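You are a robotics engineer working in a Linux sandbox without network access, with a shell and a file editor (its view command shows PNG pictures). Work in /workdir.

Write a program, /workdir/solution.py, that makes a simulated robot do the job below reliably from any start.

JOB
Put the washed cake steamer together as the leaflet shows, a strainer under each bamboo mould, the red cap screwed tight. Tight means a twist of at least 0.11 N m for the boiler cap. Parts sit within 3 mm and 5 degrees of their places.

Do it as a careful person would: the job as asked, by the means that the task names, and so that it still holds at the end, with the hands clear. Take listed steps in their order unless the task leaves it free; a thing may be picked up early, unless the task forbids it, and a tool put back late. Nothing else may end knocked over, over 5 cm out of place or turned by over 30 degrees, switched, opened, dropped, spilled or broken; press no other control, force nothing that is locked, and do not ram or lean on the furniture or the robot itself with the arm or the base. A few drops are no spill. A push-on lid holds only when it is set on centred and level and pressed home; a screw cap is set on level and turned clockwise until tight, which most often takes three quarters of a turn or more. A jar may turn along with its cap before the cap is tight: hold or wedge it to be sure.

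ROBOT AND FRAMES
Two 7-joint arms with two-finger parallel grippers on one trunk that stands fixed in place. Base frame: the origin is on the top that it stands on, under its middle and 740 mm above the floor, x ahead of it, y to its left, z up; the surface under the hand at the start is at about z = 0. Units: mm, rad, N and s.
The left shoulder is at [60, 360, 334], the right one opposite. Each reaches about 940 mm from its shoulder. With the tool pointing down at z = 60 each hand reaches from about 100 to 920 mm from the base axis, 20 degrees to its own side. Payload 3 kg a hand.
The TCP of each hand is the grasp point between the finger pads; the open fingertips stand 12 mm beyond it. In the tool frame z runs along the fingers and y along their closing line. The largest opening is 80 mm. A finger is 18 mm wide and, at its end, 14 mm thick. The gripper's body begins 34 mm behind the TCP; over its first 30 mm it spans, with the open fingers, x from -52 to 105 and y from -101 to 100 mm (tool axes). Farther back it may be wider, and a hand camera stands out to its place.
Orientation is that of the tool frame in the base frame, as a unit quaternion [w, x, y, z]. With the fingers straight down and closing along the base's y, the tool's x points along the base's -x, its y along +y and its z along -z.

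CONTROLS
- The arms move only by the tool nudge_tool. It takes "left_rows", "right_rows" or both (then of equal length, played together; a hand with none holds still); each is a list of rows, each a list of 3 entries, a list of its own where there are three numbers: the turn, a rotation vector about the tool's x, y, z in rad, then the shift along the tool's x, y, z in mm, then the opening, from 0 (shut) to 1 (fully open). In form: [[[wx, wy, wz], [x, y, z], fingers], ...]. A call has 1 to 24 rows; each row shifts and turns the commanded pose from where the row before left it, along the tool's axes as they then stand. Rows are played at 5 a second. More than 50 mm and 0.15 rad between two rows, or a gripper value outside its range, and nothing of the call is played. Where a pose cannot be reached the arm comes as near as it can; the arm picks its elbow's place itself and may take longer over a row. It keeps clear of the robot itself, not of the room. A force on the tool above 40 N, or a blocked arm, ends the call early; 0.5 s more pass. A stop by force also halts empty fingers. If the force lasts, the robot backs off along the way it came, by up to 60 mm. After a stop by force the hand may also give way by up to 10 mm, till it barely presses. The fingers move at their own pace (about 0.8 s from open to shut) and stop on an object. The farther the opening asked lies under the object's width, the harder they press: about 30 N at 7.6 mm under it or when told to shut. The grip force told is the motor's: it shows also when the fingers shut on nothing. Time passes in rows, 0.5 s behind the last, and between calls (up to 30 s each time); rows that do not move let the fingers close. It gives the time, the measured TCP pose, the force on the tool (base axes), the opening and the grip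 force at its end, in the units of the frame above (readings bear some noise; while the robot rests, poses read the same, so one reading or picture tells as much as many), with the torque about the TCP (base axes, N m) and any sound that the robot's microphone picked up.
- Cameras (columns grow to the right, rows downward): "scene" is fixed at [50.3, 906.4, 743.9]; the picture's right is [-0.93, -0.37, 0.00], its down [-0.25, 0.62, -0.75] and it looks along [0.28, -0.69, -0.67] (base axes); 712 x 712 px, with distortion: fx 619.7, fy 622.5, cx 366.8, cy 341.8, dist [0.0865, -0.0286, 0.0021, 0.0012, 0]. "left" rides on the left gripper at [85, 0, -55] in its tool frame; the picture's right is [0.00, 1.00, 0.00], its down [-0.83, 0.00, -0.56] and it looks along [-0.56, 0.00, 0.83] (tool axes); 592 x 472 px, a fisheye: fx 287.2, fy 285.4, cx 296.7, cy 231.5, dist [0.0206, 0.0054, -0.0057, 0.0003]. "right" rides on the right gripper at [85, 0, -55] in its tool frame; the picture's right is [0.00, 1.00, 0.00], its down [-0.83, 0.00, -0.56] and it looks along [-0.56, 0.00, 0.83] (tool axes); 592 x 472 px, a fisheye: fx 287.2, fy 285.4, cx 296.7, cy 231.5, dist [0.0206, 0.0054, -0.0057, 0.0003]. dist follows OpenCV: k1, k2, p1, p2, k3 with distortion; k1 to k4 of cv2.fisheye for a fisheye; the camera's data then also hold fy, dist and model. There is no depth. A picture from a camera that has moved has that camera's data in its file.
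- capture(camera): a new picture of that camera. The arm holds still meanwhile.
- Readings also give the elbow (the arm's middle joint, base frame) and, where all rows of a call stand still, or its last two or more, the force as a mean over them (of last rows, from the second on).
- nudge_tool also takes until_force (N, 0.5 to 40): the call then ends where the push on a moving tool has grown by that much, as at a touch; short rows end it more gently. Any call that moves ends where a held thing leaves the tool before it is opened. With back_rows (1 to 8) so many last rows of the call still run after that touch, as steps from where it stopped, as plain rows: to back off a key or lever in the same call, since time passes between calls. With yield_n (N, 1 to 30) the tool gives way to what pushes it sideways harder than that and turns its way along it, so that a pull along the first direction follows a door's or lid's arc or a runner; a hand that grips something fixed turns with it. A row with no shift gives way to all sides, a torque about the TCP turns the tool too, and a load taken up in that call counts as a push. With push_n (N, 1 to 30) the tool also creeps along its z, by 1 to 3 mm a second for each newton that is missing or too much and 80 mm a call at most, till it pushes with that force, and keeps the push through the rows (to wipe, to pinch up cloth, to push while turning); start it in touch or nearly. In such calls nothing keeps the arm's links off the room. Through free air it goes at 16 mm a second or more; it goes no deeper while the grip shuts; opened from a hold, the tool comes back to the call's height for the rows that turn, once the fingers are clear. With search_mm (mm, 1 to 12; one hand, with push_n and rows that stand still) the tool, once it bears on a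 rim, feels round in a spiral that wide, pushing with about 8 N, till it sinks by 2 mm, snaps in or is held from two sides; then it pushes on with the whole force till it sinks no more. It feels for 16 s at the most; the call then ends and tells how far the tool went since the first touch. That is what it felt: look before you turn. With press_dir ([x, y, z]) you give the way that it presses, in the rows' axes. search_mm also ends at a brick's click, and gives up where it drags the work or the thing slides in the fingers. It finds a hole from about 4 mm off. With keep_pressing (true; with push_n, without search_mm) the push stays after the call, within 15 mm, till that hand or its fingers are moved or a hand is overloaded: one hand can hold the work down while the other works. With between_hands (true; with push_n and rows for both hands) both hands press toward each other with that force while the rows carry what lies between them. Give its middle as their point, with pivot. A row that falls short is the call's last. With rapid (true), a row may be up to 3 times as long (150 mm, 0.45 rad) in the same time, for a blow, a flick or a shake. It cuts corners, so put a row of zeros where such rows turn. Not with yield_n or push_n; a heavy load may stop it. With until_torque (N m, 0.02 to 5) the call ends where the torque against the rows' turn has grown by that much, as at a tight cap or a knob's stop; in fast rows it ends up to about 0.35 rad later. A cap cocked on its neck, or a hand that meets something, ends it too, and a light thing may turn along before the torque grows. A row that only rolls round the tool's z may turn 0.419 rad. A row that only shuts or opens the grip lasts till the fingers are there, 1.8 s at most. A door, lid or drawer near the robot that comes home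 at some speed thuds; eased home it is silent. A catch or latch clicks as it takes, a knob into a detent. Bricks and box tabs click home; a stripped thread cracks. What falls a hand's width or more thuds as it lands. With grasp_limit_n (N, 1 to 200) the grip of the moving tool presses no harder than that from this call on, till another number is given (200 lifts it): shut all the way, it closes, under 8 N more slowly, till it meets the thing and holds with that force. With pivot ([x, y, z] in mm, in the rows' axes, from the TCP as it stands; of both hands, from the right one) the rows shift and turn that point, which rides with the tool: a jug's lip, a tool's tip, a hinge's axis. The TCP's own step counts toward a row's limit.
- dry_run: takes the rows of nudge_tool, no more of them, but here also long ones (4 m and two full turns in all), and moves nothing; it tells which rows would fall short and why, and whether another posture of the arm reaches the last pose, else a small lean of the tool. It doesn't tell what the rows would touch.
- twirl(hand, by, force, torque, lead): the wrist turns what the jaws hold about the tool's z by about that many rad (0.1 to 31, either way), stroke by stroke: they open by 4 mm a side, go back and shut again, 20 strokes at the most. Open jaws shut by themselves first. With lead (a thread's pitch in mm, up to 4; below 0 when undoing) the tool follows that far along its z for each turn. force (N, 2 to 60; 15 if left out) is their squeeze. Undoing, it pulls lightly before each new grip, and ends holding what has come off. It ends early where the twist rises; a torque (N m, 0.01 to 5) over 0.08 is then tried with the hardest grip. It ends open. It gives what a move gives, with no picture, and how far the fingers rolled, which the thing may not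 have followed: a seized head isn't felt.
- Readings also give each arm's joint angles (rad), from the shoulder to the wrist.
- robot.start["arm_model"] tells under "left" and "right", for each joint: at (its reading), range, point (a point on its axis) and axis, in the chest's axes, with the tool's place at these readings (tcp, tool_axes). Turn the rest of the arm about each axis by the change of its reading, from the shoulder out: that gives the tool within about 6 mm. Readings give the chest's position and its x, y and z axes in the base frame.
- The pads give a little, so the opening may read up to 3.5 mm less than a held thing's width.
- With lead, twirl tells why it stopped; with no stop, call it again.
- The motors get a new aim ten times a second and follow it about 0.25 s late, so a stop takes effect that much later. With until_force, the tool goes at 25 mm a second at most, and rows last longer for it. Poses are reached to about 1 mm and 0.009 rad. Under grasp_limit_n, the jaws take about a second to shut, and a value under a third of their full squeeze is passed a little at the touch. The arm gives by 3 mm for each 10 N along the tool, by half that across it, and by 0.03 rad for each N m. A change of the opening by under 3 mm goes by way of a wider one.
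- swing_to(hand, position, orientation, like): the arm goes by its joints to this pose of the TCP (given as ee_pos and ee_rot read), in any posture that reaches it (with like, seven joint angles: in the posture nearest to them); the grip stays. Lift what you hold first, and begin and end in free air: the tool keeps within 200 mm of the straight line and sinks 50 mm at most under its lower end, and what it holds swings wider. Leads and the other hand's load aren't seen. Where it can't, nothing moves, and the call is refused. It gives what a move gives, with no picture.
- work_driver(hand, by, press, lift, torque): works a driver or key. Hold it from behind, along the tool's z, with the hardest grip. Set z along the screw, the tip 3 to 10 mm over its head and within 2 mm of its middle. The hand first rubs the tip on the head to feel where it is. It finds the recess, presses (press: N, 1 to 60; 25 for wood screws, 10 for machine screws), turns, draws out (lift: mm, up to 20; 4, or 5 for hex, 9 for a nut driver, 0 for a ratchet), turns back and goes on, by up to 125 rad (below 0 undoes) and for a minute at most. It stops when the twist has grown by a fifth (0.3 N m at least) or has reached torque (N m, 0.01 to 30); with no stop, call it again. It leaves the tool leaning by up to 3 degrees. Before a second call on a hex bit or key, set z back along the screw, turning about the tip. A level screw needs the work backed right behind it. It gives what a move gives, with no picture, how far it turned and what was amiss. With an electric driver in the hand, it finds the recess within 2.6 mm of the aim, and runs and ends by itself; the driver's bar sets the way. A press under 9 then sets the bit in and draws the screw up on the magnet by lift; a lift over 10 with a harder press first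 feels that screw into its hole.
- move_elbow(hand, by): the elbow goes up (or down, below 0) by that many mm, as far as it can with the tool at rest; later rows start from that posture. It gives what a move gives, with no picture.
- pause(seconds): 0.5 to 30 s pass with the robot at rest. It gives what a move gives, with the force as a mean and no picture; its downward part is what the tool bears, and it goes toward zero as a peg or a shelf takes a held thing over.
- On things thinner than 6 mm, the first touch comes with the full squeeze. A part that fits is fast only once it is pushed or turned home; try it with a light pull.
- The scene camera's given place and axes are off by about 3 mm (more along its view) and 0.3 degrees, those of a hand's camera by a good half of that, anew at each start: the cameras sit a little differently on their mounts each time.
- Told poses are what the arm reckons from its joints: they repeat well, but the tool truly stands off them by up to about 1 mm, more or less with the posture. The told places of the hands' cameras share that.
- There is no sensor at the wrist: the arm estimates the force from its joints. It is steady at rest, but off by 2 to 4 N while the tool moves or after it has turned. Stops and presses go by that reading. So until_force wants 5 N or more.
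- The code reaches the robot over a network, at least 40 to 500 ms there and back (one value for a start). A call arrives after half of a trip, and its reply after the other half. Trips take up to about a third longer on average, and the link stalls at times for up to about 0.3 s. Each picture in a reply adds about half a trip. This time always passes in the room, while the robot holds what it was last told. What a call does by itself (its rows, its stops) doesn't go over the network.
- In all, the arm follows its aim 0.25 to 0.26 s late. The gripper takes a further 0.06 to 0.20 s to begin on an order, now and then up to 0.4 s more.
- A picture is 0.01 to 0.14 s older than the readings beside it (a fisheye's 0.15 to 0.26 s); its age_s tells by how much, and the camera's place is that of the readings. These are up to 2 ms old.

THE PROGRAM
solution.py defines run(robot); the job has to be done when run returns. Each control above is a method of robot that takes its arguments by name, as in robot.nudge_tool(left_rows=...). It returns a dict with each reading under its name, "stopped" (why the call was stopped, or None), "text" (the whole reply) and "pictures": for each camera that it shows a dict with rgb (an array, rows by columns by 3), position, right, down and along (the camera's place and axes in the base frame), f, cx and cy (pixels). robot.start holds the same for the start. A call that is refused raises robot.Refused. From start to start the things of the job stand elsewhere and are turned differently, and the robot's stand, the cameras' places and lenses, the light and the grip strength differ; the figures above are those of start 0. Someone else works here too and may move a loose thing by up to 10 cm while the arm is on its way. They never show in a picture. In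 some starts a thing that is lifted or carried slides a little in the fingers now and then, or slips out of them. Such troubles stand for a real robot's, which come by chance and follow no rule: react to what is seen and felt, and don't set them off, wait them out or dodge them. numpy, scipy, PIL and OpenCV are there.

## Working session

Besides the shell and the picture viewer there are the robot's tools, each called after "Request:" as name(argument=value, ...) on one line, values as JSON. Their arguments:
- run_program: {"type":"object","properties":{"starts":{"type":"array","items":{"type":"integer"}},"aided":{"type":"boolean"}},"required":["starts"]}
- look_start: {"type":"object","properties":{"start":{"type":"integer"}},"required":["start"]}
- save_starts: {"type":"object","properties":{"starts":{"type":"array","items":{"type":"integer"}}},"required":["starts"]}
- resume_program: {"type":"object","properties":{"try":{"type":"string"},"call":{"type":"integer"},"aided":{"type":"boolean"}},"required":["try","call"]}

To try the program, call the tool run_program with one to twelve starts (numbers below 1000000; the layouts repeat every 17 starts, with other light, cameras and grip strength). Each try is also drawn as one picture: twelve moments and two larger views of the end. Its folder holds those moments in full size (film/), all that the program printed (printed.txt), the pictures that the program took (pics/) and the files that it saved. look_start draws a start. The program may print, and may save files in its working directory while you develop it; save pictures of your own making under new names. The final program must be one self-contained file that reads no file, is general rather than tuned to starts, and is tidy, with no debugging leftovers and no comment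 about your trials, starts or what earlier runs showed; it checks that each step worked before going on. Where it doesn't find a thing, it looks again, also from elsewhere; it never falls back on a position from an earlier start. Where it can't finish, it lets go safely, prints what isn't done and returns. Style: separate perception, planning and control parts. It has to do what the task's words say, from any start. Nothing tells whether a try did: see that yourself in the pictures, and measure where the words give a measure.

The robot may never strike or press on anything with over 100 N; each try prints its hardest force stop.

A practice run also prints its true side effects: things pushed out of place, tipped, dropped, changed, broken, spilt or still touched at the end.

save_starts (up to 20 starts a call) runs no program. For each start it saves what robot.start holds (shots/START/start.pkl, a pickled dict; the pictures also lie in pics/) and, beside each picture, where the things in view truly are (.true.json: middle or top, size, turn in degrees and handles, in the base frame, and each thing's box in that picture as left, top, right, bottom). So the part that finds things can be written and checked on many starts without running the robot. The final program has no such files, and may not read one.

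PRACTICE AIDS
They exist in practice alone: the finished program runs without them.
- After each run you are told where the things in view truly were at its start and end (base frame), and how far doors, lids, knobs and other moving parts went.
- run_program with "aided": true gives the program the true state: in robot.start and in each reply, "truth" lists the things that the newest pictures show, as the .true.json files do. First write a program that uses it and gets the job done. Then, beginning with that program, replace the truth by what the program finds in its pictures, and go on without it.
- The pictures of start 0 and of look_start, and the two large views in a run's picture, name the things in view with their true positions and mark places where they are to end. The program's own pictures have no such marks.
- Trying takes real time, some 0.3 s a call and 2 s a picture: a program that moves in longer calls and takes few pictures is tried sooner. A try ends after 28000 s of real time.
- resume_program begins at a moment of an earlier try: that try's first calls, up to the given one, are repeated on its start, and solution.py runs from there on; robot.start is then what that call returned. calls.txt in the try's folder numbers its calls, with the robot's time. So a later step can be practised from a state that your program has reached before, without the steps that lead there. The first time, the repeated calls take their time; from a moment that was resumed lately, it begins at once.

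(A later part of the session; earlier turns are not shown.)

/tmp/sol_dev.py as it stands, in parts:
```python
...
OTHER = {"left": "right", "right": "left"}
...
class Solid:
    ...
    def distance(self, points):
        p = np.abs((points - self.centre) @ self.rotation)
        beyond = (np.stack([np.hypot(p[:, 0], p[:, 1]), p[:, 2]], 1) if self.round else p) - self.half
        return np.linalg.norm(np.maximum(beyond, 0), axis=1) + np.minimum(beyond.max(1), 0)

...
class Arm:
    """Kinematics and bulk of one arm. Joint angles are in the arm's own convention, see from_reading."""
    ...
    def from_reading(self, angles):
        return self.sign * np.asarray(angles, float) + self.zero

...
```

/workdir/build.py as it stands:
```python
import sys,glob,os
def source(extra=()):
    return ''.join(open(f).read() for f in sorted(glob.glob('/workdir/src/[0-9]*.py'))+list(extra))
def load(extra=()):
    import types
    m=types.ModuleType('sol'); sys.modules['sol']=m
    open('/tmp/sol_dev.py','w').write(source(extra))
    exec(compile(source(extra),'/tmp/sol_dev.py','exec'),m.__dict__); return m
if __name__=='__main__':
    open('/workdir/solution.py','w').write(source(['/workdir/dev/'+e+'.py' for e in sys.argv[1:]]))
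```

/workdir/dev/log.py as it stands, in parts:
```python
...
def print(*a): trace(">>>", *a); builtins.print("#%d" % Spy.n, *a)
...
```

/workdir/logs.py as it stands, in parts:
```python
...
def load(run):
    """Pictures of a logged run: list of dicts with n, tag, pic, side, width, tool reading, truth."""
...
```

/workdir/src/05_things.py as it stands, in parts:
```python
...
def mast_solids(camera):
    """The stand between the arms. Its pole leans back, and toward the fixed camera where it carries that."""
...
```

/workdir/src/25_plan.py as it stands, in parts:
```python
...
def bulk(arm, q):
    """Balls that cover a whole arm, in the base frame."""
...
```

```bash
cd /workdir && sed 's/head pan, tilt: \[[^]]*\]//' runs/014_start53/trace.txt | cut -c1-200 | sed -n '421,$p' | grep -v "go/travel\|rest/travel\|dry_r"; ls runs/014_start53/pics | head -3
```

```text
  #267 t644 fit_on/release/set_fingers nudge r 1 rows  [373.6, 18.5, 154.5] w57.8 F[-1.9, -2.0, 0.5] 
  #268 t646 fit_on/release/move nudge r 4 rows  [373.3, 18.2, 214.4] w57.8 F[-1.2, -1.3, -0.6] 
  #269 t0 fit_on/release/look captu r  
  #270 t647 release/back_out/move nudge r 3 rows  [406.0, 4.9, 213.8] w57.8 F[-0.5, -0.8, -0.2] 
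  #271 t0 fit_on/release/look captu r  
      locate mould [375.9  18.2  98.7] lean 0.7 moved [-0.2  0.4  2.1] e0.81 c0.74 v1.00 s0.78 err [ 0.5  0.3 -1.8] (true tilt 0)
      SITS mould [-0.2  0.9 -0.5] lean 0.7
  #272 t652 do/take/set_fingers nudge l 1 rows  [380.3, 360.1, 600.2] w58.1 F[1.3, -0.1, -1.5] 
  #276 t0 do/take/look captu l  
      locate mould [ 236.3 -416.2    4.1] lean 0.6 moved [-1.1 -0.5 -0.6] e0.68 c0.94 v1.00 s0.79 err [-1.6  0.4 -0.4] (true tilt 0)
  #278 t665 take/enter/move nudge l 5 rows  [278.1, -399.4, 104.6] w58.1 F[-1.8, -0.3, -3.5] 
  #279 t666 take/enter/move nudge l 1 rows  [277.2, -400.2, 103.4] w58.1 F[-0.3, 0.2, -3.9] 
  #280 t0 do/take/look captu l  
      locate mould [ 236.4 -415.9    4. ] lean 0.6 moved [ 0.1  0.3 -0.1] e0.68 c0.93 v1.00 s0.78 err [-1.5  0.7 -0.5] (true tilt 0)
  #281 t670 do/take/move nudge l 16 rows {'until_force': 10} [235.2, -416.0, 58.1] w58.1 F[1.5, -0.2, 0.0] 
  #282 t672 take/grip/set_fingers nudge l 1 rows  [235.7, -416.2, 58.8] w44.4 F[1.5, -0.3, 0.5] 
  #283 t675 take/back_out/move nudge l 7 rows  [277.5, -399.6, 104.1] w44.4 F[1.3, 0.1, -1.9] 
  #284 t677 take/back_out/move nudge l 7 rows  [290.5, -401.7, 164.9] w44.4 F[0.2, 0.2, -0.1] 
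  #285 t0 fit_on/bring/look captu l  
      in_hand mould [ 291.2 -400.7  109.9] lean 0.3 moved [-0.   0.8 -0.2] e0.69 c0.78 v0.82 s0.72 err [-0.8  0.1  0.4] (true tilt 0)
      in_hand mould [ 291.2 -400.7  109.8] lean 0.3 moved [0.  0.7 1.7] e0.69 c0.78 v0.82 s0.72 err [-0.8  0.1  0.3] (true tilt 0)
  #288 t0 fit_on/over_seat/look captu l  
      in_hand mould [ 318.3 -133.7  158.9] lean 0.4 moved [-1.1 -1.1 -0. ] e0.76 c0.82 v0.82 s0.79 err [-0.5  0.2  0.4] (true tilt 0)
      in_hand mould [ 318.1 -133.8  158.6] lean 0.9 moved [-1.2 -1.2  1.7] e0.71 c0.83 v0.84 s0.76 err [-0.3  0.   0. ] (true tilt 0)
      locate_seat strainer [290.8 -97.5  99.1] lean 0.1 moved [-2.1  0.9  0.2] e0.95 c0.89 v1.00 s0.92 err [-0.2 -0.5 -1.4] (true tilt 0)
  #289 t684 fit_on/enter/move nudge l 4 rows  [290.5, -96.3, 214.4] w44.4 F[-1.2, -0.2, 4.8] 
  #290 t0 fit_on/over_seat/look captu l  
      in_hand mould [291.1 -97.8 159.6] lean 0.1 moved [0.5 0.2 0.2] e0.76 c0.84 v0.82 s0.79 err [-0.9 -0.7  0.1] (true tilt 0)
      in_hand mould [291.1 -97.8 159.6] lean 0.1 moved [0.6 0.2 2.2] e0.76 c0.84 v0.82 s0.79 err [-0.9 -0.7  0.1] (true tilt 0)
      locate_seat strainer [290.7 -97.8  99.1] lean 0.0 moved [-0.1 -0.3 -0. ] e0.70 c0.70 v0.24 s0.59 err [-0.3 -0.8 -1.4] (true tilt 0)
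  #291 t688 fit_on/enter/move nudge l 8 rows {'until_force': 10} [290.3, -96.1, 182.7] w44.4 F[0.8, 0.0, 1.8] 
  #292 t0 fit_on/over_seat/look captu l  
      in_hand mould [290.6 -97.6 127.9] lean 0.0 moved [-0.3 -0.2 -0. ] e0.77 c0.82 v0.82 s0.79 err [-0.4 -0.6  0.4] (true tilt 0)
      in_hand mould [290.6 -97.6 127.9] lean 0.0 moved [-0.3 -0.2  2. ] e0.76 c0.82 v0.83 s0.78 err [-0.4 -0.6  0.4] (true tilt 0)
      locate_seat strainer [290.7 -97.8  99.1] lean 0.0 moved [0. 0. 0.] e0.00 c0.00 v0.00 s0.00 err [-0.3 -0.8 -1.4] (true tilt 0)
>>> Trouble: the seat for the mould is not where it was
  #293 t690 recover/back_out/move nudge l 3 rows  [291.0, -95.8, 214.2] w44.4 F[0.7, -1.2, -0.9] 
  #294 t692 recover/back_out/move nudge l 4 rows  [318.1, -132.3, 213.5] w44.4 F[0.9, -0.3, -0.8] 
  #295 t0 set_down/bring/look captu l  
      in_hand mould [ 318.3 -134.   158.7] lean 0.0 moved [-0.2 -0.1  0. ] e0.75 c0.83 v0.82 s0.78 err [-0.7  0.1  0.2] (true tilt 0)
      in_hand mould [ 318.3 -134.   158.7] lean 0.0 moved [-0.2 -0.1  2. ] e0.75 c0.83 v0.82 s0.78 err [-0.7  0.   0.2] (true tilt 0)
  #298 t0 recover/set_down/look captu l  
      in_hand mould [ 414.9 -285.4  103.1] lean 0.1 moved [-1.7  1.  -0.6] e0.65 c0.60 v0.84 s0.63 err [-1.1 -0.5 -0.4] (true tilt 0)
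      in_hand mould [ 414.8 -285.4  103. ] lean 0.2 moved [-1.8  1.1  1.3] e0.66 c0.60 v0.83 s0.64 err [-1.1 -0.4 -0.5] (true tilt 0)
  #299 t699 set_down/enter/move nudge l 4 rows  [389.8, -321.9, 119.1] w44.4 F[2.8, 0.1, -5.7] 
  #300 t704 set_down/enter/move nudge l 22 rows {'until_force': 6} [390.7, -322.2, 58.6] w44.4 F[-0.3, -0.7, 1.2]  | stopped in row 22 (left hand): the force on the tool changed by as much as was aske
  #301 t706 set_down/release/set_fingers nudge l 1 rows  [390.0, -321.6, 58.5] w58.4 F[-0.1, -0.3, 0.9] 
  #302 t708 set_down/release/move nudge l 5 rows  [390.6, -320.8, 119.3] w58.4 F[0.1, 0.5, -0.4] 
  #303 t0 set_down/release/look captu l  
  #304 t710 release/back_out/move nudge l 4 rows  [414.4, -286.1, 158.7] w58.4 F[0.1, 0.1, 0.6] 
  #305 t0 set_down/release/look captu l  
      locate mould [ 389.9 -320.3    4.1] lean 0.1 moved [-0.7  0.5  0.1] e0.79 c0.72 v1.00 s0.76 err [-1.1 -0.2 -0.4] (true tilt 0)
  #309 t0 measure_boiler/views_over/shots_over captu r  
  #312 t0 measure_boiler/views_over/shots_over captu l  
      locate_boiler boiler_shape [333.7 -77.1   0.8] yaw -90.4 moved [-0.9 -3.5  0.8] e0.55 c0.55 v0.77 s0.55
  #314 t0 do/take/look captu l  
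      locate mould [ 390.3 -320.4    4.4] lean 0.0 moved [ 0.5 -0.2  0.3] e0.82 c0.90 v1.00 s0.85 err [-0.7 -0.4 -0.1] (true tilt 0)
  #316 t731 take/enter/move nudge l 4 rows  [390.2, -320.3, 104.4] w58.4 F[-4.7, 0.3, 7.0] 
  #317 t732 take/enter/move nudge l 1 rows  [390.4, -320.3, 103.3] w58.4 F[-4.5, 0.2, 7.0] 
  #318 t0 do/take/look captu l  
      locate mould [ 390.3 -320.7    3.8] lean 0.1 moved [-0.1 -0.3 -0.6] e0.73 c0.91 v1.00 s0.80 err [-0.8 -0.7 -0.7] (true tilt 0)
  #319 t736 do/take/move nudge l 12 rows {'until_force': 10} [390.7, -320.7, 59.2] w58.4 F[1.0, -1.1, 1.3] 
  #320 t738 take/grip/set_fingers nudge l 1 rows  [390.7, -320.7, 59.2] w44.3 F[1.0, -1.0, 1.2] 
  #321 t740 take/back_out/move nudge l 5 rows  [390.5, -320.1, 104.6] w44.3 F[0.6, -0.2, 0.1] 
  #322 t742 take/back_out/move nudge l 6 rows  [389.9, -320.0, 164.8] w44.3 F[-0.2, -1.9, 0.0] 
  #323 t0 fit_on/bring/look captu l  
      in_hand mould [ 389.8 -319.7  108.7] lean 0.4 moved [ 0.4  0.3 -0.7] e0.79 c0.68 v0.85 s0.75 err [-0.3 -1.  -0.8] (true tilt 0)
      in_hand mould [ 389.8 -319.7  108.7] lean 0.4 moved [0.4 0.3 1.3] e0.79 c0.68 v0.85 s0.75 err [-0.3 -1.  -0.8] (true tilt 0)
  #325 t0 fit_on/over_seat/look captu l  
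      in_hand mould [ 285.4 -125.9  159.1] lean 0.1 moved [-0.4 -0.3  0.5] e0.74 c0.70 v0.87 s0.73 err [-0.6 -0.8 -0.4] (true tilt 0)
      in_hand mould [ 285.4 -125.9  159.1] lean 0.1 moved [-0.4 -0.3  2.5] e0.74 c0.70 v0.87 s0.73 err [-0.6 -0.8 -0.4] (true tilt 0)
      locate_seat strainer [290.5 -98.1  99. ] lean 0.2 moved [-1.6  3.8  0.1] e0.78 c0.90 v1.00 s0.83 err [-0.5 -1.1 -1.5] (true tilt 0)
  #326 t748 fit_on/enter/move nudge l 2 rows  [291.3, -97.8, 214.4] w44.3 F[1.5, -1.5, 0.2] 
  #327 t0 fit_on/over_seat/look captu l  
      in_hand mould [290.9 -98.2 158.6] lean 0.1 moved [ 0.2  0.1 -0.2] e0.74 c0.69 v0.86 s0.72 err [-1.2 -0.1  0.1] (true tilt 0)
      in_hand mould [290.9 -98.2 158.6] lean 0.2 moved [0.2 0.1 1.8] e0.74 c0.70 v0.86 s0.72 err [-1.2 -0.2  0.1] (true tilt 0)
      locate_seat strainer [290.5 -98.1  99.1] lean 0.2 moved [-0.   0.1  0.1] e0.74 c0.86 v0.67 s0.79 err [-0.5 -1.1 -1.4] (true tilt 0)
  #328 t751 fit_on/enter/move nudge l 8 rows {'until_force': 10} [290.8, -98.3, 184.0] w44.3 F[-0.7, 0.3, 1.0] 
  #329 t0 fit_on/over_seat/look captu l  
      in_hand mould [290.6 -98.8 128.3] lean 0.2 moved [ 0.2 -0.1  0.1] e0.75 c0.70 v0.86 s0.73 err [-0.4 -0.7 -0.2] (true tilt 0)
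      in_hand mould [290.5 -99.2 125.7] lean 2.0 moved [-0.  -0.5 -0.5] e0.62 c0.91 v0.89 s0.73 err [-0.8 -2.5 -2.8] (true tilt 0)
      locate_seat strainer [290.6 -98.1  99.2] lean 0.1 moved [ 0.1 -0.   0.1] e0.77 c0.77 v0.18 s0.60 err [-0.4 -1.1 -1.3] (true tilt 0)
  #330 t754 do/fit_on/move nudge l 2 rows {'until_force': 10} [291.1, -97.9, 178.1] w44.3 F[-0.6, 0.6, -0.4] 
  #331 t757 do/fit_on/move nudge l 12 rows {'until_force': 6} [291.0, -98.7, 155.5] w44.3 F[1.1, -1.4, -0.8]  | stopped in row 12 (left hand): the force on the tool changed by as much as was asked; th
  #332 t758 fit_on/release/set_fingers nudge l 1 rows  [291.0, -98.2, 155.5] w58.3 F[2.0, -1.7, -1.3] 
  #333 t760 fit_on/release/move nudge l 4 rows  [290.9, -98.0, 214.4] w58.3 F[0.5, -0.8, -2.9] 
  #334 t0 fit_on/release/look captu l  
  #335 t761 release/back_out/move nudge l 2 rows  [284.8, -126.1, 214.6] w58.3 F[0.9, -1.0, -0.8] 
  #336 t0 fit_on/release/look captu l  
      locate mould [290.7 -97.9  99.7] lean 0.2 moved [-0.2  1.2 -0.1] e0.78 c0.77 v1.00 s0.77 err [-0.2 -0.9 -0.8] (true tilt 0)
      SITS mould [0.1 0.2 0.5] lean 0.2
  #339 t0 do/take/look captu l  
      locate mould [143.9 -99.9  -1.3] lean 0.4 moved [-0.3 -1.2 -0.8] e0.75 c0.88 v1.00 s0.80 err [ 0.2 -0.1 -1.8] (true tilt 0)
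  #341 t771 take/enter/move nudge l 5 rows  [144.5, -100.0, 98.1] w58.3 F[1.9, -0.2, -4.1] 
  #342 t772 take/enter/move nudge l 1 rows  [144.5, -99.9, 98.4] w58.3 F[2.1, -0.3, -4.0] 
  #343 t0 do/take/look captu l  
      locate mould [144.  -99.5  -1.1] lean 0.4 moved [0.1 0.4 0.2] e0.73 c0.94 v1.00 s0.81 err [ 0.2  0.3 -1.6] (true tilt 0)
  #344 t776 do/take/move nudge l 11 rows {'until_force': 10} [144.3, -100.3, 53.2] w58.3 F[-1.2, 0.4, 2.1] 
  #345 t778 take/grip/set_fingers nudge l 1 rows  [144.3, -100.4, 53.4] w44.0 F[-1.2, 0.2, 2.4] 
  #346 t779 take/back_out/move nudge l 5 rows  [143.9, -100.5, 98.8] w44.0 F[0.3, 1.1, -0.6] 
  #347 t782 take/back_out/move nudge l 7 rows  [143.9, -99.4, 158.8] w43.9 F[-0.2, 0.0, -0.5] 
  #348 t0 fit_on/bring/look captu l  
      in_hand mould [143.4 -99.2 105.7] lean 0.1 moved [-0.2 -0.8  1.4] e0.81 c0.70 v0.82 s0.77 err [-0.6 -0.3  0.2] (true tilt 0)
      in_hand mould [143.4 -99.2 105.8] lean 0.1 moved [-0.3 -0.8  3.5] e0.81 c0.69 v0.81 s0.76 err [-0.7 -0.3  0.3] (true tilt 0)
  #352 t0 fit_on/over_seat/look captu l  
      in_hand mould [ 397.8 -125.6  158.8] lean 0.2 moved [-0.8 -0.5 -0.5] e0.75 c0.81 v0.82 s0.78 err [-1.1 -0.5 -0.7] (true tilt 0)
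      in_hand mould [ 397.8 -125.6  158.8] lean 0.2 moved [-0.8 -0.6  1.5] e0.75 c0.81 v0.82 s0.78 err [-1.1 -0.6 -0.7] (true tilt 0)
      locate_seat strainer [374.  -99.3  99.1] lean 0.2 moved [-2.1  3.3  0.2] e0.61 c0.90 v1.00 s0.72 err [-1.  -0.3 -1.4] (true tilt 0)
  #353 t789 fit_on/enter/move nudge l 3 rows  [375.0, -99.0, 213.0] w43.9 F[0.0, 0.7, 0.4] 
  #354 t0 fit_on/over_seat/look captu l  
      in_hand mould [374.1 -99.2 159. ] lean 0.2 moved [ 0.3  0.1 -0.4] e0.75 c0.80 v0.82 s0.77 err [-0.8 -0.2 -0.5] (true tilt 0)
      in_hand mould [374.1 -99.2 158.9] lean 0.2 moved [0.4 0.1 1.5] e0.75 c0.80 v0.82 s0.77 err [-0.7 -0.3 -0.6] (true tilt 0)
      locate_seat strainer [374.2 -99.   98.9] lean 0.1 moved [ 0.2  0.3 -0.2] e0.61 c0.74 v0.56 s0.66 err [-0.8  0.  -1.6] (true tilt 0)
  #355 t793 fit_on/enter/move nudge l 8 rows {'until_force': 10} [374.8, -98.7, 181.4] w43.9 F[-0.5, -0.1, -0.9] 
  #356 t0 fit_on/over_seat/look captu l  
      in_hand mould [374.  -99.1 127.7] lean 0.2 moved [ 0.1 -0.1  0.3] e0.71 c0.80 v0.82 s0.75 err [-0.8 -1.1 -0.8] (true tilt 0)
      in_hand mould [374.  -99.1 127.6] lean 0.2 moved [ 0.2 -0.2  2.2] e0.71 c0.80 v0.82 s0.75 err [-0.8 -1.1 -0.9] (true tilt 0)
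      locate_seat strainer [ 378.1 -102.2   99.1] lean 0.0 moved [ 4.  -3.2  0.2] e0.55 c0.55 v0.06 s0.36 err [ 3.1 -3.2 -1.4] (true tilt 0)
>>> Trouble: the seat for the mould is not where it was
  #357 t795 recover/back_out/move nudge l 3 rows  [375.2, -98.8, 212.6] w43.9 F[-1.1, -0.3, -0.4] 
  #358 t796 recover/back_out/move nudge l 3 rows  [398.5, -125.1, 212.0] w43.9 F[-1.8, -1.7, -1.1] 
  #359 t0 set_down/bring/look captu l  
      in_hand mould [ 397.5 -125.3  157.7] lean 0.2 moved [-0.2  0.2 -0.6] e0.73 c0.80 v0.82 s0.76 err [-0.3 -0.3 -0.8] (true tilt 0)
      in_hand mould [ 398.4 -125.9  154.3] lean 1.9 moved [ 0.7 -0.4 -2. ] e0.63 c0.96 v0.86 s0.76 err [ 1.4 -1.7 -4.2] (true tilt 0)
  #361 t0 recover/set_down/look captu l  
      in_hand mould [ 363.7 -311.5  104.1] lean 0.2 moved [-1.6 -0.4  0.1] e0.68 c0.45 v0.82 s0.59 err [-1.3 -0.6 -0.4] (true tilt 0)
      in_hand mould [ 363.5 -311.5  103.8] lean 0.6 moved [-1.8 -0.4  1.9] e0.63 c0.43 v0.82 s0.55 err [-1.2 -0.3 -0.7] (true tilt 0)
  #362 t804 set_down/enter/move nudge l 4 rows  [390.7, -329.7, 118.2] w43.9 F[-2.0, -1.5, 4.9] 
  #363 t810 set_down/enter/move nudge l 22 rows {'until_force': 6} [391.3, -330.6, 57.5] w43.9 F[-0.2, 1.8, 4.4] 
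  #364 t811 set_down/release/set_fingers nudge l 1 rows  [391.2, -330.6, 57.4] w57.9 F[0.5, 0.3, -2.6] 
  #365 t813 set_down/release/move nudge l 5 rows  [390.8, -329.9, 118.7] w57.9 F[-0.6, 0.6, -1.8] 
  #366 t0 set_down/release/look captu l  
  #367 t815 release/back_out/move nudge l 4 rows  [364.9, -311.9, 159.0] w57.9 F[0.6, 1.6, -2.9] 
  #368 t0 set_down/release/look captu l  
      locate mould [ 390.3 -331.6    3.7] lean 0.1 moved [-0.3 -0.4 -0.3] e0.81 c0.42 v1.00 s0.65 err [-1.7 -0.7 -0.8] (true tilt 0)
  #372 t0 measure_boiler/views_over/shots_over captu r  
  #375 t0 measure_boiler/views_over/shots_over captu l  
      locate_boiler boiler_shape [334.1 -77.3   0.3] yaw -90.4 moved [ 0.4 -0.2  0.3] e0.49 c0.49 v0.67 s0.49
      locate_boiler boiler_shape [ 333.6 -146.8   -0. ] yaw -90.6 moved [ -0.2 -71.7  -0. ] e0.38 c0.38 v0.97 s0.38
  #377 t0 measure_boiler/views_over/shots_over captu l  
  #380 t0 measure_boiler/views_over/shots_over captu l  
      locate_boiler boiler_shape [333.  -76.6   2.1] yaw -90.4 moved [-0.8  0.5  2.1] e0.58 c0.58 v0.67 s0.58
  #382 t0 do/take/look captu l  
      locate mould [ 390.8 -331.3    4.1] lean 0.1 moved [0.5 0.3 0.4] e0.82 c0.89 v1.00 s0.85 err [-1.1 -0.4 -0.4] (true tilt 0)
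  #384 t847 take/enter/move nudge l 4 rows  [391.3, -331.5, 104.3] w57.9 F[-0.3, 1.2, -2.7] 
  #385 t848 take/enter/move nudge l 1 rows  [391.5, -331.6, 102.9] w57.9 F[-1.0, 1.0, -3.0] 
  #386 t0 do/take/look captu l  
      locate mould [ 391. -331.    4.] lean 0.2 moved [ 0.2  0.3 -0.1] e0.79 c0.86 v1.00 s0.82 err [-1.  -0.1 -0.5] (true tilt 0)
  #387 t852 do/take/move nudge l 12 rows {'until_force': 10} [390.7, -331.1, 58.4] w57.9 F[1.0, -0.1, 1.4] 
  #388 t853 take/grip/set_fingers nudge l 1 rows  [390.7, -331.1, 58.7] w44.5 F[1.0, -0.2, 1.2] 
  #389 t855 take/back_out/move nudge l 5 rows  [390.5, -331.9, 104.1] w44.5 F[0.1, -1.0, -0.3] 
  #390 t857 take/back_out/move nudge l 6 rows  [389.8, -331.9, 162.7] w44.5 F[0.5, -1.8, -1.3] 
  #391 t0 fit_on/bring/look captu l  
      in_hand mould [ 389.8 -332.1  108.2] lean 0.4 moved [-0.3 -0.3  0.2] e0.77 c0.68 v0.86 s0.73 err [-0.2 -0.4 -0.3] (true tilt 0)
      in_hand mould [ 389.8 -332.1  108.2] lean 0.4 moved [-0.3 -0.3  2.2] e0.77 c0.68 v0.86 s0.73 err [-0.2 -0.4 -0.3] (true tilt 0)
  #393 t0 fit_on/over_seat/look captu l  
      in_hand mould [ 355.7 -116.9  158.2] lean 0.2 moved [-0.3  0.4 -0.7] e0.75 c0.71 v0.86 s0.74 err [-0.3 -1.1 -0.3] (true tilt 0)
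      in_hand mould [ 355.7 -116.9  158.2] lean 0.2 moved [-0.3  0.4  1.3] e0.75 c0.71 v0.86 s0.74 err [-0.3 -1.1 -0.3] (true tilt 0)
      locate_seat strainer [373.7 -99.8  99.1] lean 0.1 moved [-1.7  2.4  0.1] e0.81 c0.90 v1.00 s0.84 err [-1.3 -0.7 -1.4] (true tilt 0)
  #394 t863 fit_on/enter/move nudge l 2 rows  [374.2, -100.1, 214.3] w44.5 F[-0.3, -0.4, 0.3] 
  #395 t0 fit_on/over_seat/look captu l  
      in_hand mould [ 373.7 -100.3  159.5] lean 0.1 moved [ 0.2 -0.2  0.4] e0.75 c0.73 v0.86 s0.74 err [-0.4 -0.4  0. ] (true tilt 0)
      in_hand mould [ 373.7 -100.3  159.5] lean 0.1 moved [ 0.2 -0.2  2.4] e0.75 c0.73 v0.86 s0.74 err [-0.4 -0.4  0. ] (true tilt 0)
      locate_seat strainer [373.7 -99.7  98.9] lean 0.2 moved [-0.   0.1 -0.1] e0.70 c0.78 v0.70 s0.73 err [-1.3 -0.7 -1.6] (true tilt 0)
  #396 t866 fit_on/enter/move nudge l 8 rows {'until_force': 10} [374.1, -99.5, 183.0] w44.5 F[0.6, 0.2, 0.8] 
  #397 t0 fit_on/over_seat/look captu l  
      in_hand mould [373.8 -99.9 128. ] lean 0.1 moved [ 0.1 -0.2 -0.2] e0.77 c0.73 v0.86 s0.76 err [-1.3 -1.  -0.5] (true tilt 0)
      in_hand mould [373.8 -99.9 128. ] lean 0.1 moved [ 0.1 -0.2  1.8] e0.77 c0.73 v0.86 s0.76 err [-1.3 -1.  -0.5] (true tilt 0)
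      locate_seat strainer [373.6 -99.7  99.2] lean 0.2 moved [-0.1 -0.   0.3] e0.78 c0.78 v0.17 s0.60 err [-1.4 -0.7 -1.3] (true tilt 0)
  #398 t869 do/fit_on/move nudge l 2 rows {'until_force': 10} [373.5, -99.2, 176.8] w44.5 F[1.2, -0.2, -0.5] 
  #399 t872 do/fit_on/move nudge l 12 rows {'until_force': 6} [374.2, -99.9, 154.7] w44.5 F[-0.6, 0.1, 0.0]  | stopped in row 12 (left hand): the force on the tool changed by as much as was asked; the
  #400 t873 fit_on/release/set_fingers nudge l 1 rows  [374.2, -99.8, 154.6] w58.6 F[-0.4, 0.2, -0.6] 
  #401 t875 fit_on/release/move nudge l 4 rows  [373.4, -99.7, 214.2] w58.6 F[0.1, -0.4, -1.0] 
  #402 t0 fit_on/release/look captu l  
  #403 t876 release/back_out/move nudge l 2 rows  [355.8, -117.4, 213.7] w58.6 F[-1.0, 0.0, -0.3] 
  #404 t0 fit_on/release/look captu l  
      locate mould [ 373.4 -100.5   99.5] lean 0.1 moved [-0.5 -0.2 -0.3] e0.80 c0.83 v1.00 s0.81 err [-0.6 -0.4 -1. ] (true tilt 0)
      SITS mould [-0.2 -0.8  0.3] lean 0.1
  #407 t0 measure_boiler/views_over/shots_over captu r  
  #410 t0 measure_boiler/views_over/shots_over captu l  
      locate_boiler boiler_shape [334.1 -75.9   1.8] yaw -89.9 moved [1.1 0.7 1.8] e0.53 c0.53 v0.55 s0.53
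      locate nozzle plate [334.  -40.6  86.3] lean 0.4 moved [-0.7  2.5  0.2] e0.76 c0.76 v0.27 s0.66 err [-0.2 -0.7 -0.7] (true tilt 0)
      locate mould [291.8  19.1 100.2] lean 0.7 moved [0.4 3.7 1.5] e0.81 c0.72 v1.00 s0.77 err [-0.2  0.6 -0.3] (true tilt 0)
      SITS mould [0.1 1.9 0.8] lean 0.7
      locate mould [375.   19.3  99.1] lean 0.8 moved [0.7 3.  0.4] e0.76 c0.77 v1.00 s0.77 err [ 0.5  1.2 -1.4] (true tilt 0)
      SITS mould [-0.7  1.8 -0.7] lean 0.8
      locate mould [291.5 -97.6  99.9] lean 0.5 moved [ 0.3 -0.4  0.1] e0.75 c0.57 v1.00 s0.68 err [ 0.3 -0.4 -0.6] (true tilt 0)
      SITS mould [-0.6  1.3  1.1] lean 0.5
      locate mould [374.4 -99.8  99.3] lean 0.7 moved [-0.3 -0.3 -0.2] e0.81 c0.26 v1.00 s0.59 err [ 0.7 -0.1 -1.2] (true tilt 0)
      SITS mould [-1.7 -1.3  0. ] lean 0.7
>>> The steamer is put together.
000_left.json
000_left.png
000_right.json
```

```bash
cd /workdir && cat pdata.py logs.py m17.py; grep -n -B6 -A2 "forearm" runs/014_start51/trace.txt | cut -c1-220 | head -30
```

```text
"""Logged pictures with truth, for offline perception work."""
import build,logs,glob,pickle,numpy as np,cv2,time,sys
S=build.load(); globals().update({k:v for k,v in S.__dict__.items() if not k.startswith('__')})
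np.set_printoptions(precision=2,suppress=True,linewidth=200)
KINDS={"boiler cap":CAP,"nozzle plate":PLATE,"steam strainer":STRAINER,"bamboo mould":MOULD}
RUNS=[r[5:] for r in sorted(glob.glob('runs/01[23]*')) if '47' not in r]
def tool_of(r,side):
    w,x,y,z=r[side+'_ee_rot']; return pose(r[side+'_ee_pos'],Rotation.from_quat([x,y,z,w]).as_matrix())
def view_of(p,err=None):
    if p['cam']=='scene': return View(p['pic'])
    return View(p['pic'],Camera() if err is None else err[p['cam']],tool_of(p['reading'],p['cam']),p['reading'][p['cam']+'_width'])
def true_pose(t,kind): return pose([t['centre'][0],t['centre'][1],(t['centre'][2]-kind.height/2+(t['foot_top_z'][0]+t['foot_top_z'][1]-kind.height)/1)/3 if False else (t['foot_top_z'][0]+t['foot_top_z'][1]-kind.height)/2],turn_z(np.radians(t['yaw'])))
def draw(view,shape,at,hiders=(),scale=3,box=None,im=None,pad=15):
    o=Outline(view,shape,at,hiders); px=o.pixels(at)
    if box is None:
        c=px.mean(0) if len(px) else view.middle; h=max(np.abs(px-c).max()+pad if len(px) else 200,30); box=(c[0]-h,c[1]-h,2*h)
    s=300/box[2] if scale==3 else scale; n=int(box[2]*s)
    g=np.stack(np.meshgrid(np.arange(n),np.arange(n)),-1)/s+box[:2]
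    im=sample((255*(view.rgb/255)**0.7).astype(np.uint8),g,cv2.INTER_CUBIC)
    for q,l in zip(px,o.looks): cv2.circle(im,tuple(np.int32((q-box[:2])*s*8)),8,[(0,255,255),(255,255,0),(0,0,255),(255,0,255)][l],-1,cv2.LINE_AA,3)
    return im
import os
def calib(run,P):
    f=f'/workdir/my/cal_{run}.pkl'
    if os.path.exists(f): return {k:Camera(*v) for k,v in pickle.load(open(f,'rb')).items()}
    err={}
    for side in OTHER:
        vs=[]
        for p in [p for p in P if p['cam']==side and p['reading'][side+'_width']>79][:4]:
            T=tool_of(p['reading'],side); v=View(p['pic']); v.position=carry(invert(T),v.position)[0]; v.axes=v.axes@T[:3,:3]; vs.append(v)
        logs_=np.vstack([v.logs[::4,::4].reshape(-1,3) for v in vs]); tint=logs_-logs_.mean(1,keepdims=True)
        pale=(np.linalg.norm(tint,axis=1)<0.25)&(logs_.mean(1)>4.6)&(logs_.max(1)<5.5)
        err[side]=(-fit(vs,pads_shape,[pose()],spread(1.6,1.6)).pose[:3,3],np.exp(-np.median(tint[pale],0)))
    pickle.dump(err,open(f,'wb')); return calib(run,P)
def true_scene(p):
    """things (not held), held thing, boiler, trays, leaflet"""
    sc=Scene(np.array([0,0,1000.]),[np.array([60,360,334.]),np.array([60,-360,334.])]); held=None
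    for t in p['truth']:
        c,y=t['centre'],np.radians(t['yaw'])
        if 'steamer boiler' in t['name']: sc.boiler=pose([c[0],c[1],0],turn_z(y))
        elif 'leaflet' in t['name']: sc.leaflet=pose([c[0],c[1],0],turn_z(y+np.pi/2))@pose([-96.5,0,0])
        elif 'tray' in t['name']: sc.trays.append(pose([c[0],c[1],0],turn_z(y+np.pi/2)))
        elif t['name'] in KINDS:
            k=KINDS[t['name']]; th=Thing(k,true_pose(t,k)); th.t=t
            if p['cam']!='scene' and p['reading'][p['cam']+'_gripper_force']>5 and np.linalg.norm(tool_of(p['reading'],p['cam'])[:3,3]-th.pose[:3,3]-k.grip*UP)<33 and p['reading'][p['cam']+'_width']>20: held=th
            else: sc.things.append(th)
    return sc,held
def true_hiders(sc,held,without=None):
    H=[s for t in sc.things+([held] if held else []) if t is not without for s in solids_of(t)]
    if sc.boiler is not None and without!='boiler': H+=[Solid(sc.boiler,BOILER_HALF-1,0,BOILER_RIM-1.5)]
    return H
import pickle,cv2,numpy as np
def load(run):
    """Pictures of a logged run: list of dicts with n, tag, pic, side, width, tool reading, truth."""
    L=pickle.load(open(f'/workdir/runs/{run}/log.pkl','rb')); last=L[0][3]; out=[]
    for n,name,kw,r,tag in L:
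        if 'left_ee_pos' in r: last=r
        for cam,p in r.get('pictures',{}).items():
            p=dict(p,rgb=cv2.imdecode(p['rgb'],cv2.IMREAD_UNCHANGED))
            out.append(dict(n=n,tag='/'.join(tag[-5:-2] if tag[-2:-1]==['capture'] else tag[-5:-2]),pic=p,cam=cam,reading=last,truth=r.get('truth')))
    return L[0][3],out
def sheet(imgs,labels,cols,fn,scale=1.0):
    imgs=[cv2.resize(i,None,fx=scale,fy=scale,interpolation=cv2.INTER_AREA) if scale!=1 else i for i in imgs]
    h=max(i.shape[0] for i in imgs); w=max(i.shape[1] for i in imgs); rows=-(-len(imgs)//cols)
    S=np.zeros((rows*h,cols*w,3),np.uint8)
    for k,(i,l) in enumerate(zip(imgs,labels)):
        if i.ndim==2: i=np.dstack([i]*3)
        y,x=k//cols*h,k%cols*w; S[y:y+i.shape[0],x:x+i.shape[1]]=i
        cv2.putText(S,str(l),(x+3,y+13),0,0.45,(0,0,0),3); cv2.putText(S,str(l),(x+3,y+13),0,0.45,(255,255,0),1)
    cv2.imwrite(fn,S[...,::-1])
from pdata import *
st,P=logs.load(sys.argv[1])
ns=list(map(int,sys.argv[2:]))
Q=[p for p in P if p['n'] in ns]
logs.sheet([p['pic']['rgb'] for p in Q],[f"{p['n']} {p['tag']}" for p in Q],3 if len(Q)<10 else 4,'my/a.png',0.85 if len(Q)<10 else 0.66)
960-  #555 t2515 shots_over/go/travel swing l dq0.012 [214.2, -187.3, 445.6] w79.9 F[3.4, 1.9, 5.8] 
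961-  #556 t2517 shots_over/go/travel swing l dq0.016 [265.6, -174.7, 176.7] w79.9 F[0.9, 0.6, 7.4] 
962-  #557 t0 search/views_over/shots_over captu l  
963-  #558 t2528 go/rest/travel swing l dq0.134 [344.8, -77.5, 328.6] w79.9 F[2.4, 1.8, 6.9] 
964-  #559 t2531 go/rest/travel swing l dq0.005 [254.3, 141.4, 721.1] w79.9 F[1.2, 1.0, 5.3] 
965-  #560 t2534 go/rest/travel swing l dq0.026 [380.7, 359.9, 599.9] w79.9 F[-0.5, 0.5, 0.4] 
966:  #561 t2537 shots_over/go/travel swing r dq0.020 [259.3, -42.7, 583.8] w79.9 F[0.8, 0.1, -0.7] the right forearm leant on something, up to 63 N | hardest press of base, trunk or arm so far: 46 N | stops so far: 1 | 
967:>>> Trouble: the right arm was stopped: stopped (right hand): the arm was blocked (forearm on something outside); the commanded pose is now the measured one
968:  #562 t2539 shots_over/go/travel swing r dq0.002 [83.8, 98.4, 411.2] w79.9 F[-0.3, 0.6, -2.1] the right forearm leant on something, up to 14 N | hardest press of base, trunk or arm so far: 46 N | stops so far: 1
969-  #563 t2542 shots_over/go/travel swing r dq0.020 [234.8, 45.2, 325.0] w79.9 F[1.4, -2.0, -0.1] hardest press of base, trunk or arm so far: 46 N | stops so far: 1
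970-  #564 t2544 shots_over/go/travel swing r dq0.051 [296.1, 24.9, 274.5] w79.9 F[-0.6, -2.9, 0.4] hardest press of base, trunk or arm so far: 46 N | stops so far: 1
```

```bash
cd /workdir && grep -n -B3 -A3 "blocked" runs/014_start52/trace.txt | cut -c1-260 | head -40; grep -c "leant" runs/014_start5*/trace.txt; cat > m30.py <<'E'
from pdata import *
for run,ns in (('014_start51',(560,561,562,563)),('014_start52',(537,538,673,674))):
    L=pickle.load(open(f'runs/{run}/log.pkl','rb')); st=L[0][3]
    print(run,st['pictures']['scene']['position'])
    arms={s:Arm(s,st['arm_model'][s],np.array(st['chest position'])) for s in OTHER}
    for n,name,kw,r,tag in L:
        if n in ns and 'right_ee_pos' in r:
            q=arms['right'].from_reading(r['right_joint angles']); print(n,name,q,r['right_elbow'],'like',arms['right'].from_reading(kw['like']) if 'like' in kw else None, kw.get('position'))
            if r['stopped']:
                B=bulk(arms['right'],q)
                for b,l in zip(B,list(arms['right'].link)+[8]*6):
                    if l in(3,4,5): print('   ',l,b,min(s.distance(b[None,:3])[0]-b[3] for s in mast_solids(np.array(st['pictures']['scene']['position']))))
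E
python3 m30.py
```

```text
749-  #535 t2216 go/rest/travel swing r dq0.022 [289.3, 315.5, 247.2] w80.0 F[5.8, 1.8, -1.7] head pan, tilt: [0.021, 1.089]
750-  #536 t2218 go/rest/travel swing r dq0.072 [265.2, 314.5, 519.6] w80.0 F[4.0, 1.1, -0.5] head pan, tilt: [0.021, 1.089]
751-  #537 t2220 go/rest/travel swing r dq0.019 [398.5, -27.2, 721.2] w80.0 F[5.0, 1.5, -0.6] head pan, tilt: [0.021, 1.089]
752:  #538 t2223 go/rest/travel swing r dq0.454 [241.1, -120.9, 764.0] w80.0 F[3.8, 0.4, -0.1] the right forearm leant on something, up to 97 N | head pan, tilt: [0.021, 1.089] | hardest press of base, trunk or arm so far: 74 N | stops so far: 1 | stopped (rig
753:>>> Trouble: the right arm was stopped: stopped (right hand): the arm was blocked (forearm on something outside); the commanded pose is now the measured one
754-  #539 t2226 shots_over/go/travel swing r dq0.015 [221.6, 164.6, 535.8] w80.0 F[5.6, 1.0, -1.5] head pan, tilt: [0.021, 1.089] | hardest press of base, trunk or arm so far: 74 N | stops so far: 1
755-  #540 t2228 shots_over/go/travel swing r dq0.043 [295.7, 26.9, 273.5] w80.0 F[4.7, 1.7, -0.7] head pan, tilt: [0.021, 1.089] | hardest press of base, trunk or arm so far: 74 N | stops so far: 1
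756-  #541 t0 search/views_over/shots_over captu r  
--
946-  #671 t0 search/views_over/shots_over captu r  
947-  #672 t2798 shots_over/go/travel swing r dq0.127 [159.7, 30.5, 176.8] w80.0 F[3.8, 1.6, -0.8] head pan, tilt: [0.021, 1.089] | hardest press of base, trunk or arm so far: 74 N | stops so far: 1
948-  #673 t0 search/views_over/shots_over captu r  
949:  #674 t2817 go/rest/travel swing r dq0.047 [250.6, -104.1, 662.0] w80.0 F[1.8, 1.6, 0.9] the right forearm leant on something, up to 50 N | head pan, tilt: [0.021, 1.089] | hardest press of base, trunk or arm so far: 74 N | stops so far: 2 | stopped (righ
950:>>> Trouble: the right arm was stopped: stopped (right hand): the arm was blocked; the commanded pose is now the measured one
951-  #675 t2819 run/rest/travel swing r dq0.005 [380.1, -359.9, 600.3] w80.0 F[0.4, 1.5, 1.3] head pan, tilt: [0.021, 1.089] | hardest press of base, trunk or arm so far: 74 N | stops so far: 2
952->>> Not done: cap not fitted, nozzle plate not fitted, strainer not fitted, strainer not fitted, strainer not fitted, strainer not fitted, mould not fitted, mould not fitted, mould not fitted, mould not fitted, cap not tight
runs/014_start51/trace.txt:2
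runs/014_start52/trace.txt:2
runs/014_start53/trace.txt:0
runs/014_start54/trace.txt:0
014_start51 [  90.2 1039.4  479.8]
560 swing_to [ 0.04 -0.3  -0.03 -1.66 -0.    0.85  0.79] [43.9, -363.0, 660.1] like [ 0.02 -0.3  -0.02 -1.65 -0.    0.85  0.79] [380.09999999999997, 360.1, 600.0000000000002]
561 swing_to [ 0.77 -0.62  0.03 -2.08  0.39  1.57  1.92] [-25.0, -439.0, 638.9] like [ 0.79 -0.63  0.02 -2.09  0.4   1.59  1.93] [254.90127884084325, -41.183550626567424, 584.744521084487]
    3 [ -30.17 -447.09  509.8    60.  ] 325.4485221191567
    3 [ -48.33 -443.    557.79   56.  ] 324.5082015193307
    3 [ -68.23 -397.26  637.84   54.  ] 280.7553560612949
    3 [ -39.79 -425.39  638.49   54.  ] 312.52511987814165
    4 [ -11.08 -453.23  639.43   54.  ] 345.29447960611554
    4 [  17.35 -481.35  640.08   54.  ] 379.26496545080306
    4 [  25.73 -421.72  700.48   54.  ] 328.45161808380465
    4 [  36.84 -374.21  732.08   58.  ] 286.79785942284246
    5 [  77.93 -332.5   739.38   58.  ] 269.59942815105825
    5 [  81.55 -282.33  756.55   48.  ] 242.4166849290716
    5 [  90.04 -229.87  773.59   36.  ] 222.6066810916871
    5 [ 108.23 -192.83  783.22   34.  ] 214.80332562687937
    5 [ 133.34 -162.03  789.27   34.  ] 218.80201280184485
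    5 [ 180.73 -124.58  793.32   50.  ] 228.9290689576805
    5 [ 210.54 -151.45  777.89   50.  ] 263.1442958010915
562 swing_to [ 0.96 -0.29  0.33 -2.18  0.57  1.74  1.57] [28.9, -357.2, 658.8] like [ 0.96 -0.29  0.33 -2.18  0.57  1.74  1.57] [83.05801966906327, 98.94239454055256, 411.25931689557007]
563 swing_to [ 1.09 -0.29  0.12 -2.4  -0.16  2.06  0.51] [46.1, -364.9, 659.9] like [ 1.11 -0.28  0.11 -2.39 -0.16  2.06  0.51] [234.6905528844763, 45.867731086576285, 324.61389260771415]
014_start52 [-96.2   1.4 893.8]
537 swing_to [ 0.44 -0.45  0.39 -1.74 -0.44  1.86 -0.38] [-16.1, -361.9, 651.9] like [ 0.46 -0.45  0.38 -1.74 -0.45  1.85 -0.37] [398.0058361528467, -27.434962990073274, 720.940628401969]
538 swing_to [ 0.73 -0.69  0.27 -1.69 -0.37  1.38  0.5 ] [-59.0, -437.0, 629.1] like [ 0.29 -0.98  0.11 -1.63 -0.09  0.93  0.87] [140.43943210412067, -309.45950022134053, 759.9197149308964]
    3 [ -42.24 -451.58  500.63   60.  ] 328.5071876131198
    3 [ -68.02 -448.07  545.05   56.  ] 327.7867556763538
    3 [-106.74 -402.2   617.78   54.  ] 283.20848777013225
    3 [ -74.84 -425.35  624.61   54.  ] 307.81119067677304
    4 [ -42.75 -448.15  631.75   54.  ] 334.3049215638682
    4 [ -10.86 -471.29  638.59   54.  ] 362.95588981368843
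    4 [ -38.83 -429.1   707.23   54.  ] 318.9971652315197
    4 [ -51.12 -390.53  748.94   58.  ] 275.03152591445587
    5 [ -26.19 -347.    780.02   58.  ] 230.70586050292525
    5 [ -29.67 -294.16  784.53   48.  ] 188.24054558370395
    5 [ -29.84 -238.94  792.58   36.  ] 146.02928782757778
    5 [ -21.   -200.03  806.85   34.  ] 111.99247679465188
    5 [  -6.3  -167.75  825.78   34.  ] 87.55470280053026
    5 [  23.95 -128.62  860.67   50.  ] 57.039850389244464
    5 [  49.16 -157.15  880.66   50.  ] 95.10391445968213
674 swing_to [ 0.57 -0.67  0.09 -1.87  0.33  1.32  0.98] [-54.2, -425.1, 633.0] like [ 0.6  -0.71  0.06 -1.84  0.31  1.3   1.01] [237.3066610677672, -122.8054617318544, 682.3649857334764]
    3 [ -52.35 -432.55  503.47   60.  ] 308.72806036068687
    3 [ -72.58 -425.72  550.31   56.  ] 305.2880673393756
    3 [ -90.45 -377.33  629.27   54.  ] 258.9209103490977
    3 [ -66.47 -409.28  631.47   54.  ] 292.7361584636068
    4 [ -42.19 -440.97  633.98   54.  ] 327.36575924794573
    4 [ -18.21 -472.91  636.18   54.  ] 362.98879316706905
    4 [ -16.49 -423.02  705.34   54.  ] 317.9094990083349
    4 [  -7.13 -381.92  745.38   58.  ] 274.9054697647044
    5 [  35.98 -348.06  767.19   58.  ] 250.8526866982176
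    5 [  41.83 -300.6   790.4    48.  ] 216.1690548412285
    5 [  52.69 -251.66  814.92   36.  ] 187.7886626544384
    5 [  72.63 -218.87  832.88   34.  ] 173.526756228257
    5 [  99.28 -193.05  848.36   34.  ] 171.72713066834098
    5 [ 148.65 -164.11  868.07   50.  ] 175.5443721759653
    5 [ 177.51 -194.13  857.35   50.  ] 216.37538589427572
```

```bash
cd /workdir && ls runs/014_start51/film runs/014_start52/film; ls my | head -80; ls probes
```

```text
runs/014_start51/film:
00_0s.png
01_69s.png
02_169s.png
03_278s.png
04_430s.png
05_721s.png
06_1023s.png
07_1609s.png
08_1900s.png
09_2244s.png
10_2793s.png
11_3177s.png

runs/014_start52/film:
00_0s.png
01_65s.png
02_132s.png
03_281s.png
04_426s.png
05_606s.png
06_916s.png
07_1276s.png
08_1699s.png
09_2105s.png
10_2464s.png
11_2819s.png
a.png
a1.png
a2.png
a3.png
a4.png
a5.png
b.png
boiler.png
c.png
cal_012_start22.pkl
cal_012_start26.pkl
cal_012_start33.pkl
cal_013_start34.pkl
cal_013_start35.pkl
cal_013_start36.pkl
cal_013_start37.pkl
cal_013_start40.pkl
cal_013_start41.pkl
cal_013_start42.pkl
cal_013_start44.pkl
cal_013_start45.pkl
cal_013_start46.pkl
cal_013_start48.pkl
cap.png
hands.png
knob.png
leaf.png
leaflet.png
mould.png
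neck.png
nozzle.png
plate.png
scenes0.png
scenes1.png
scenes2.png
strainer.png
tray.png
z.png
src_v1
```

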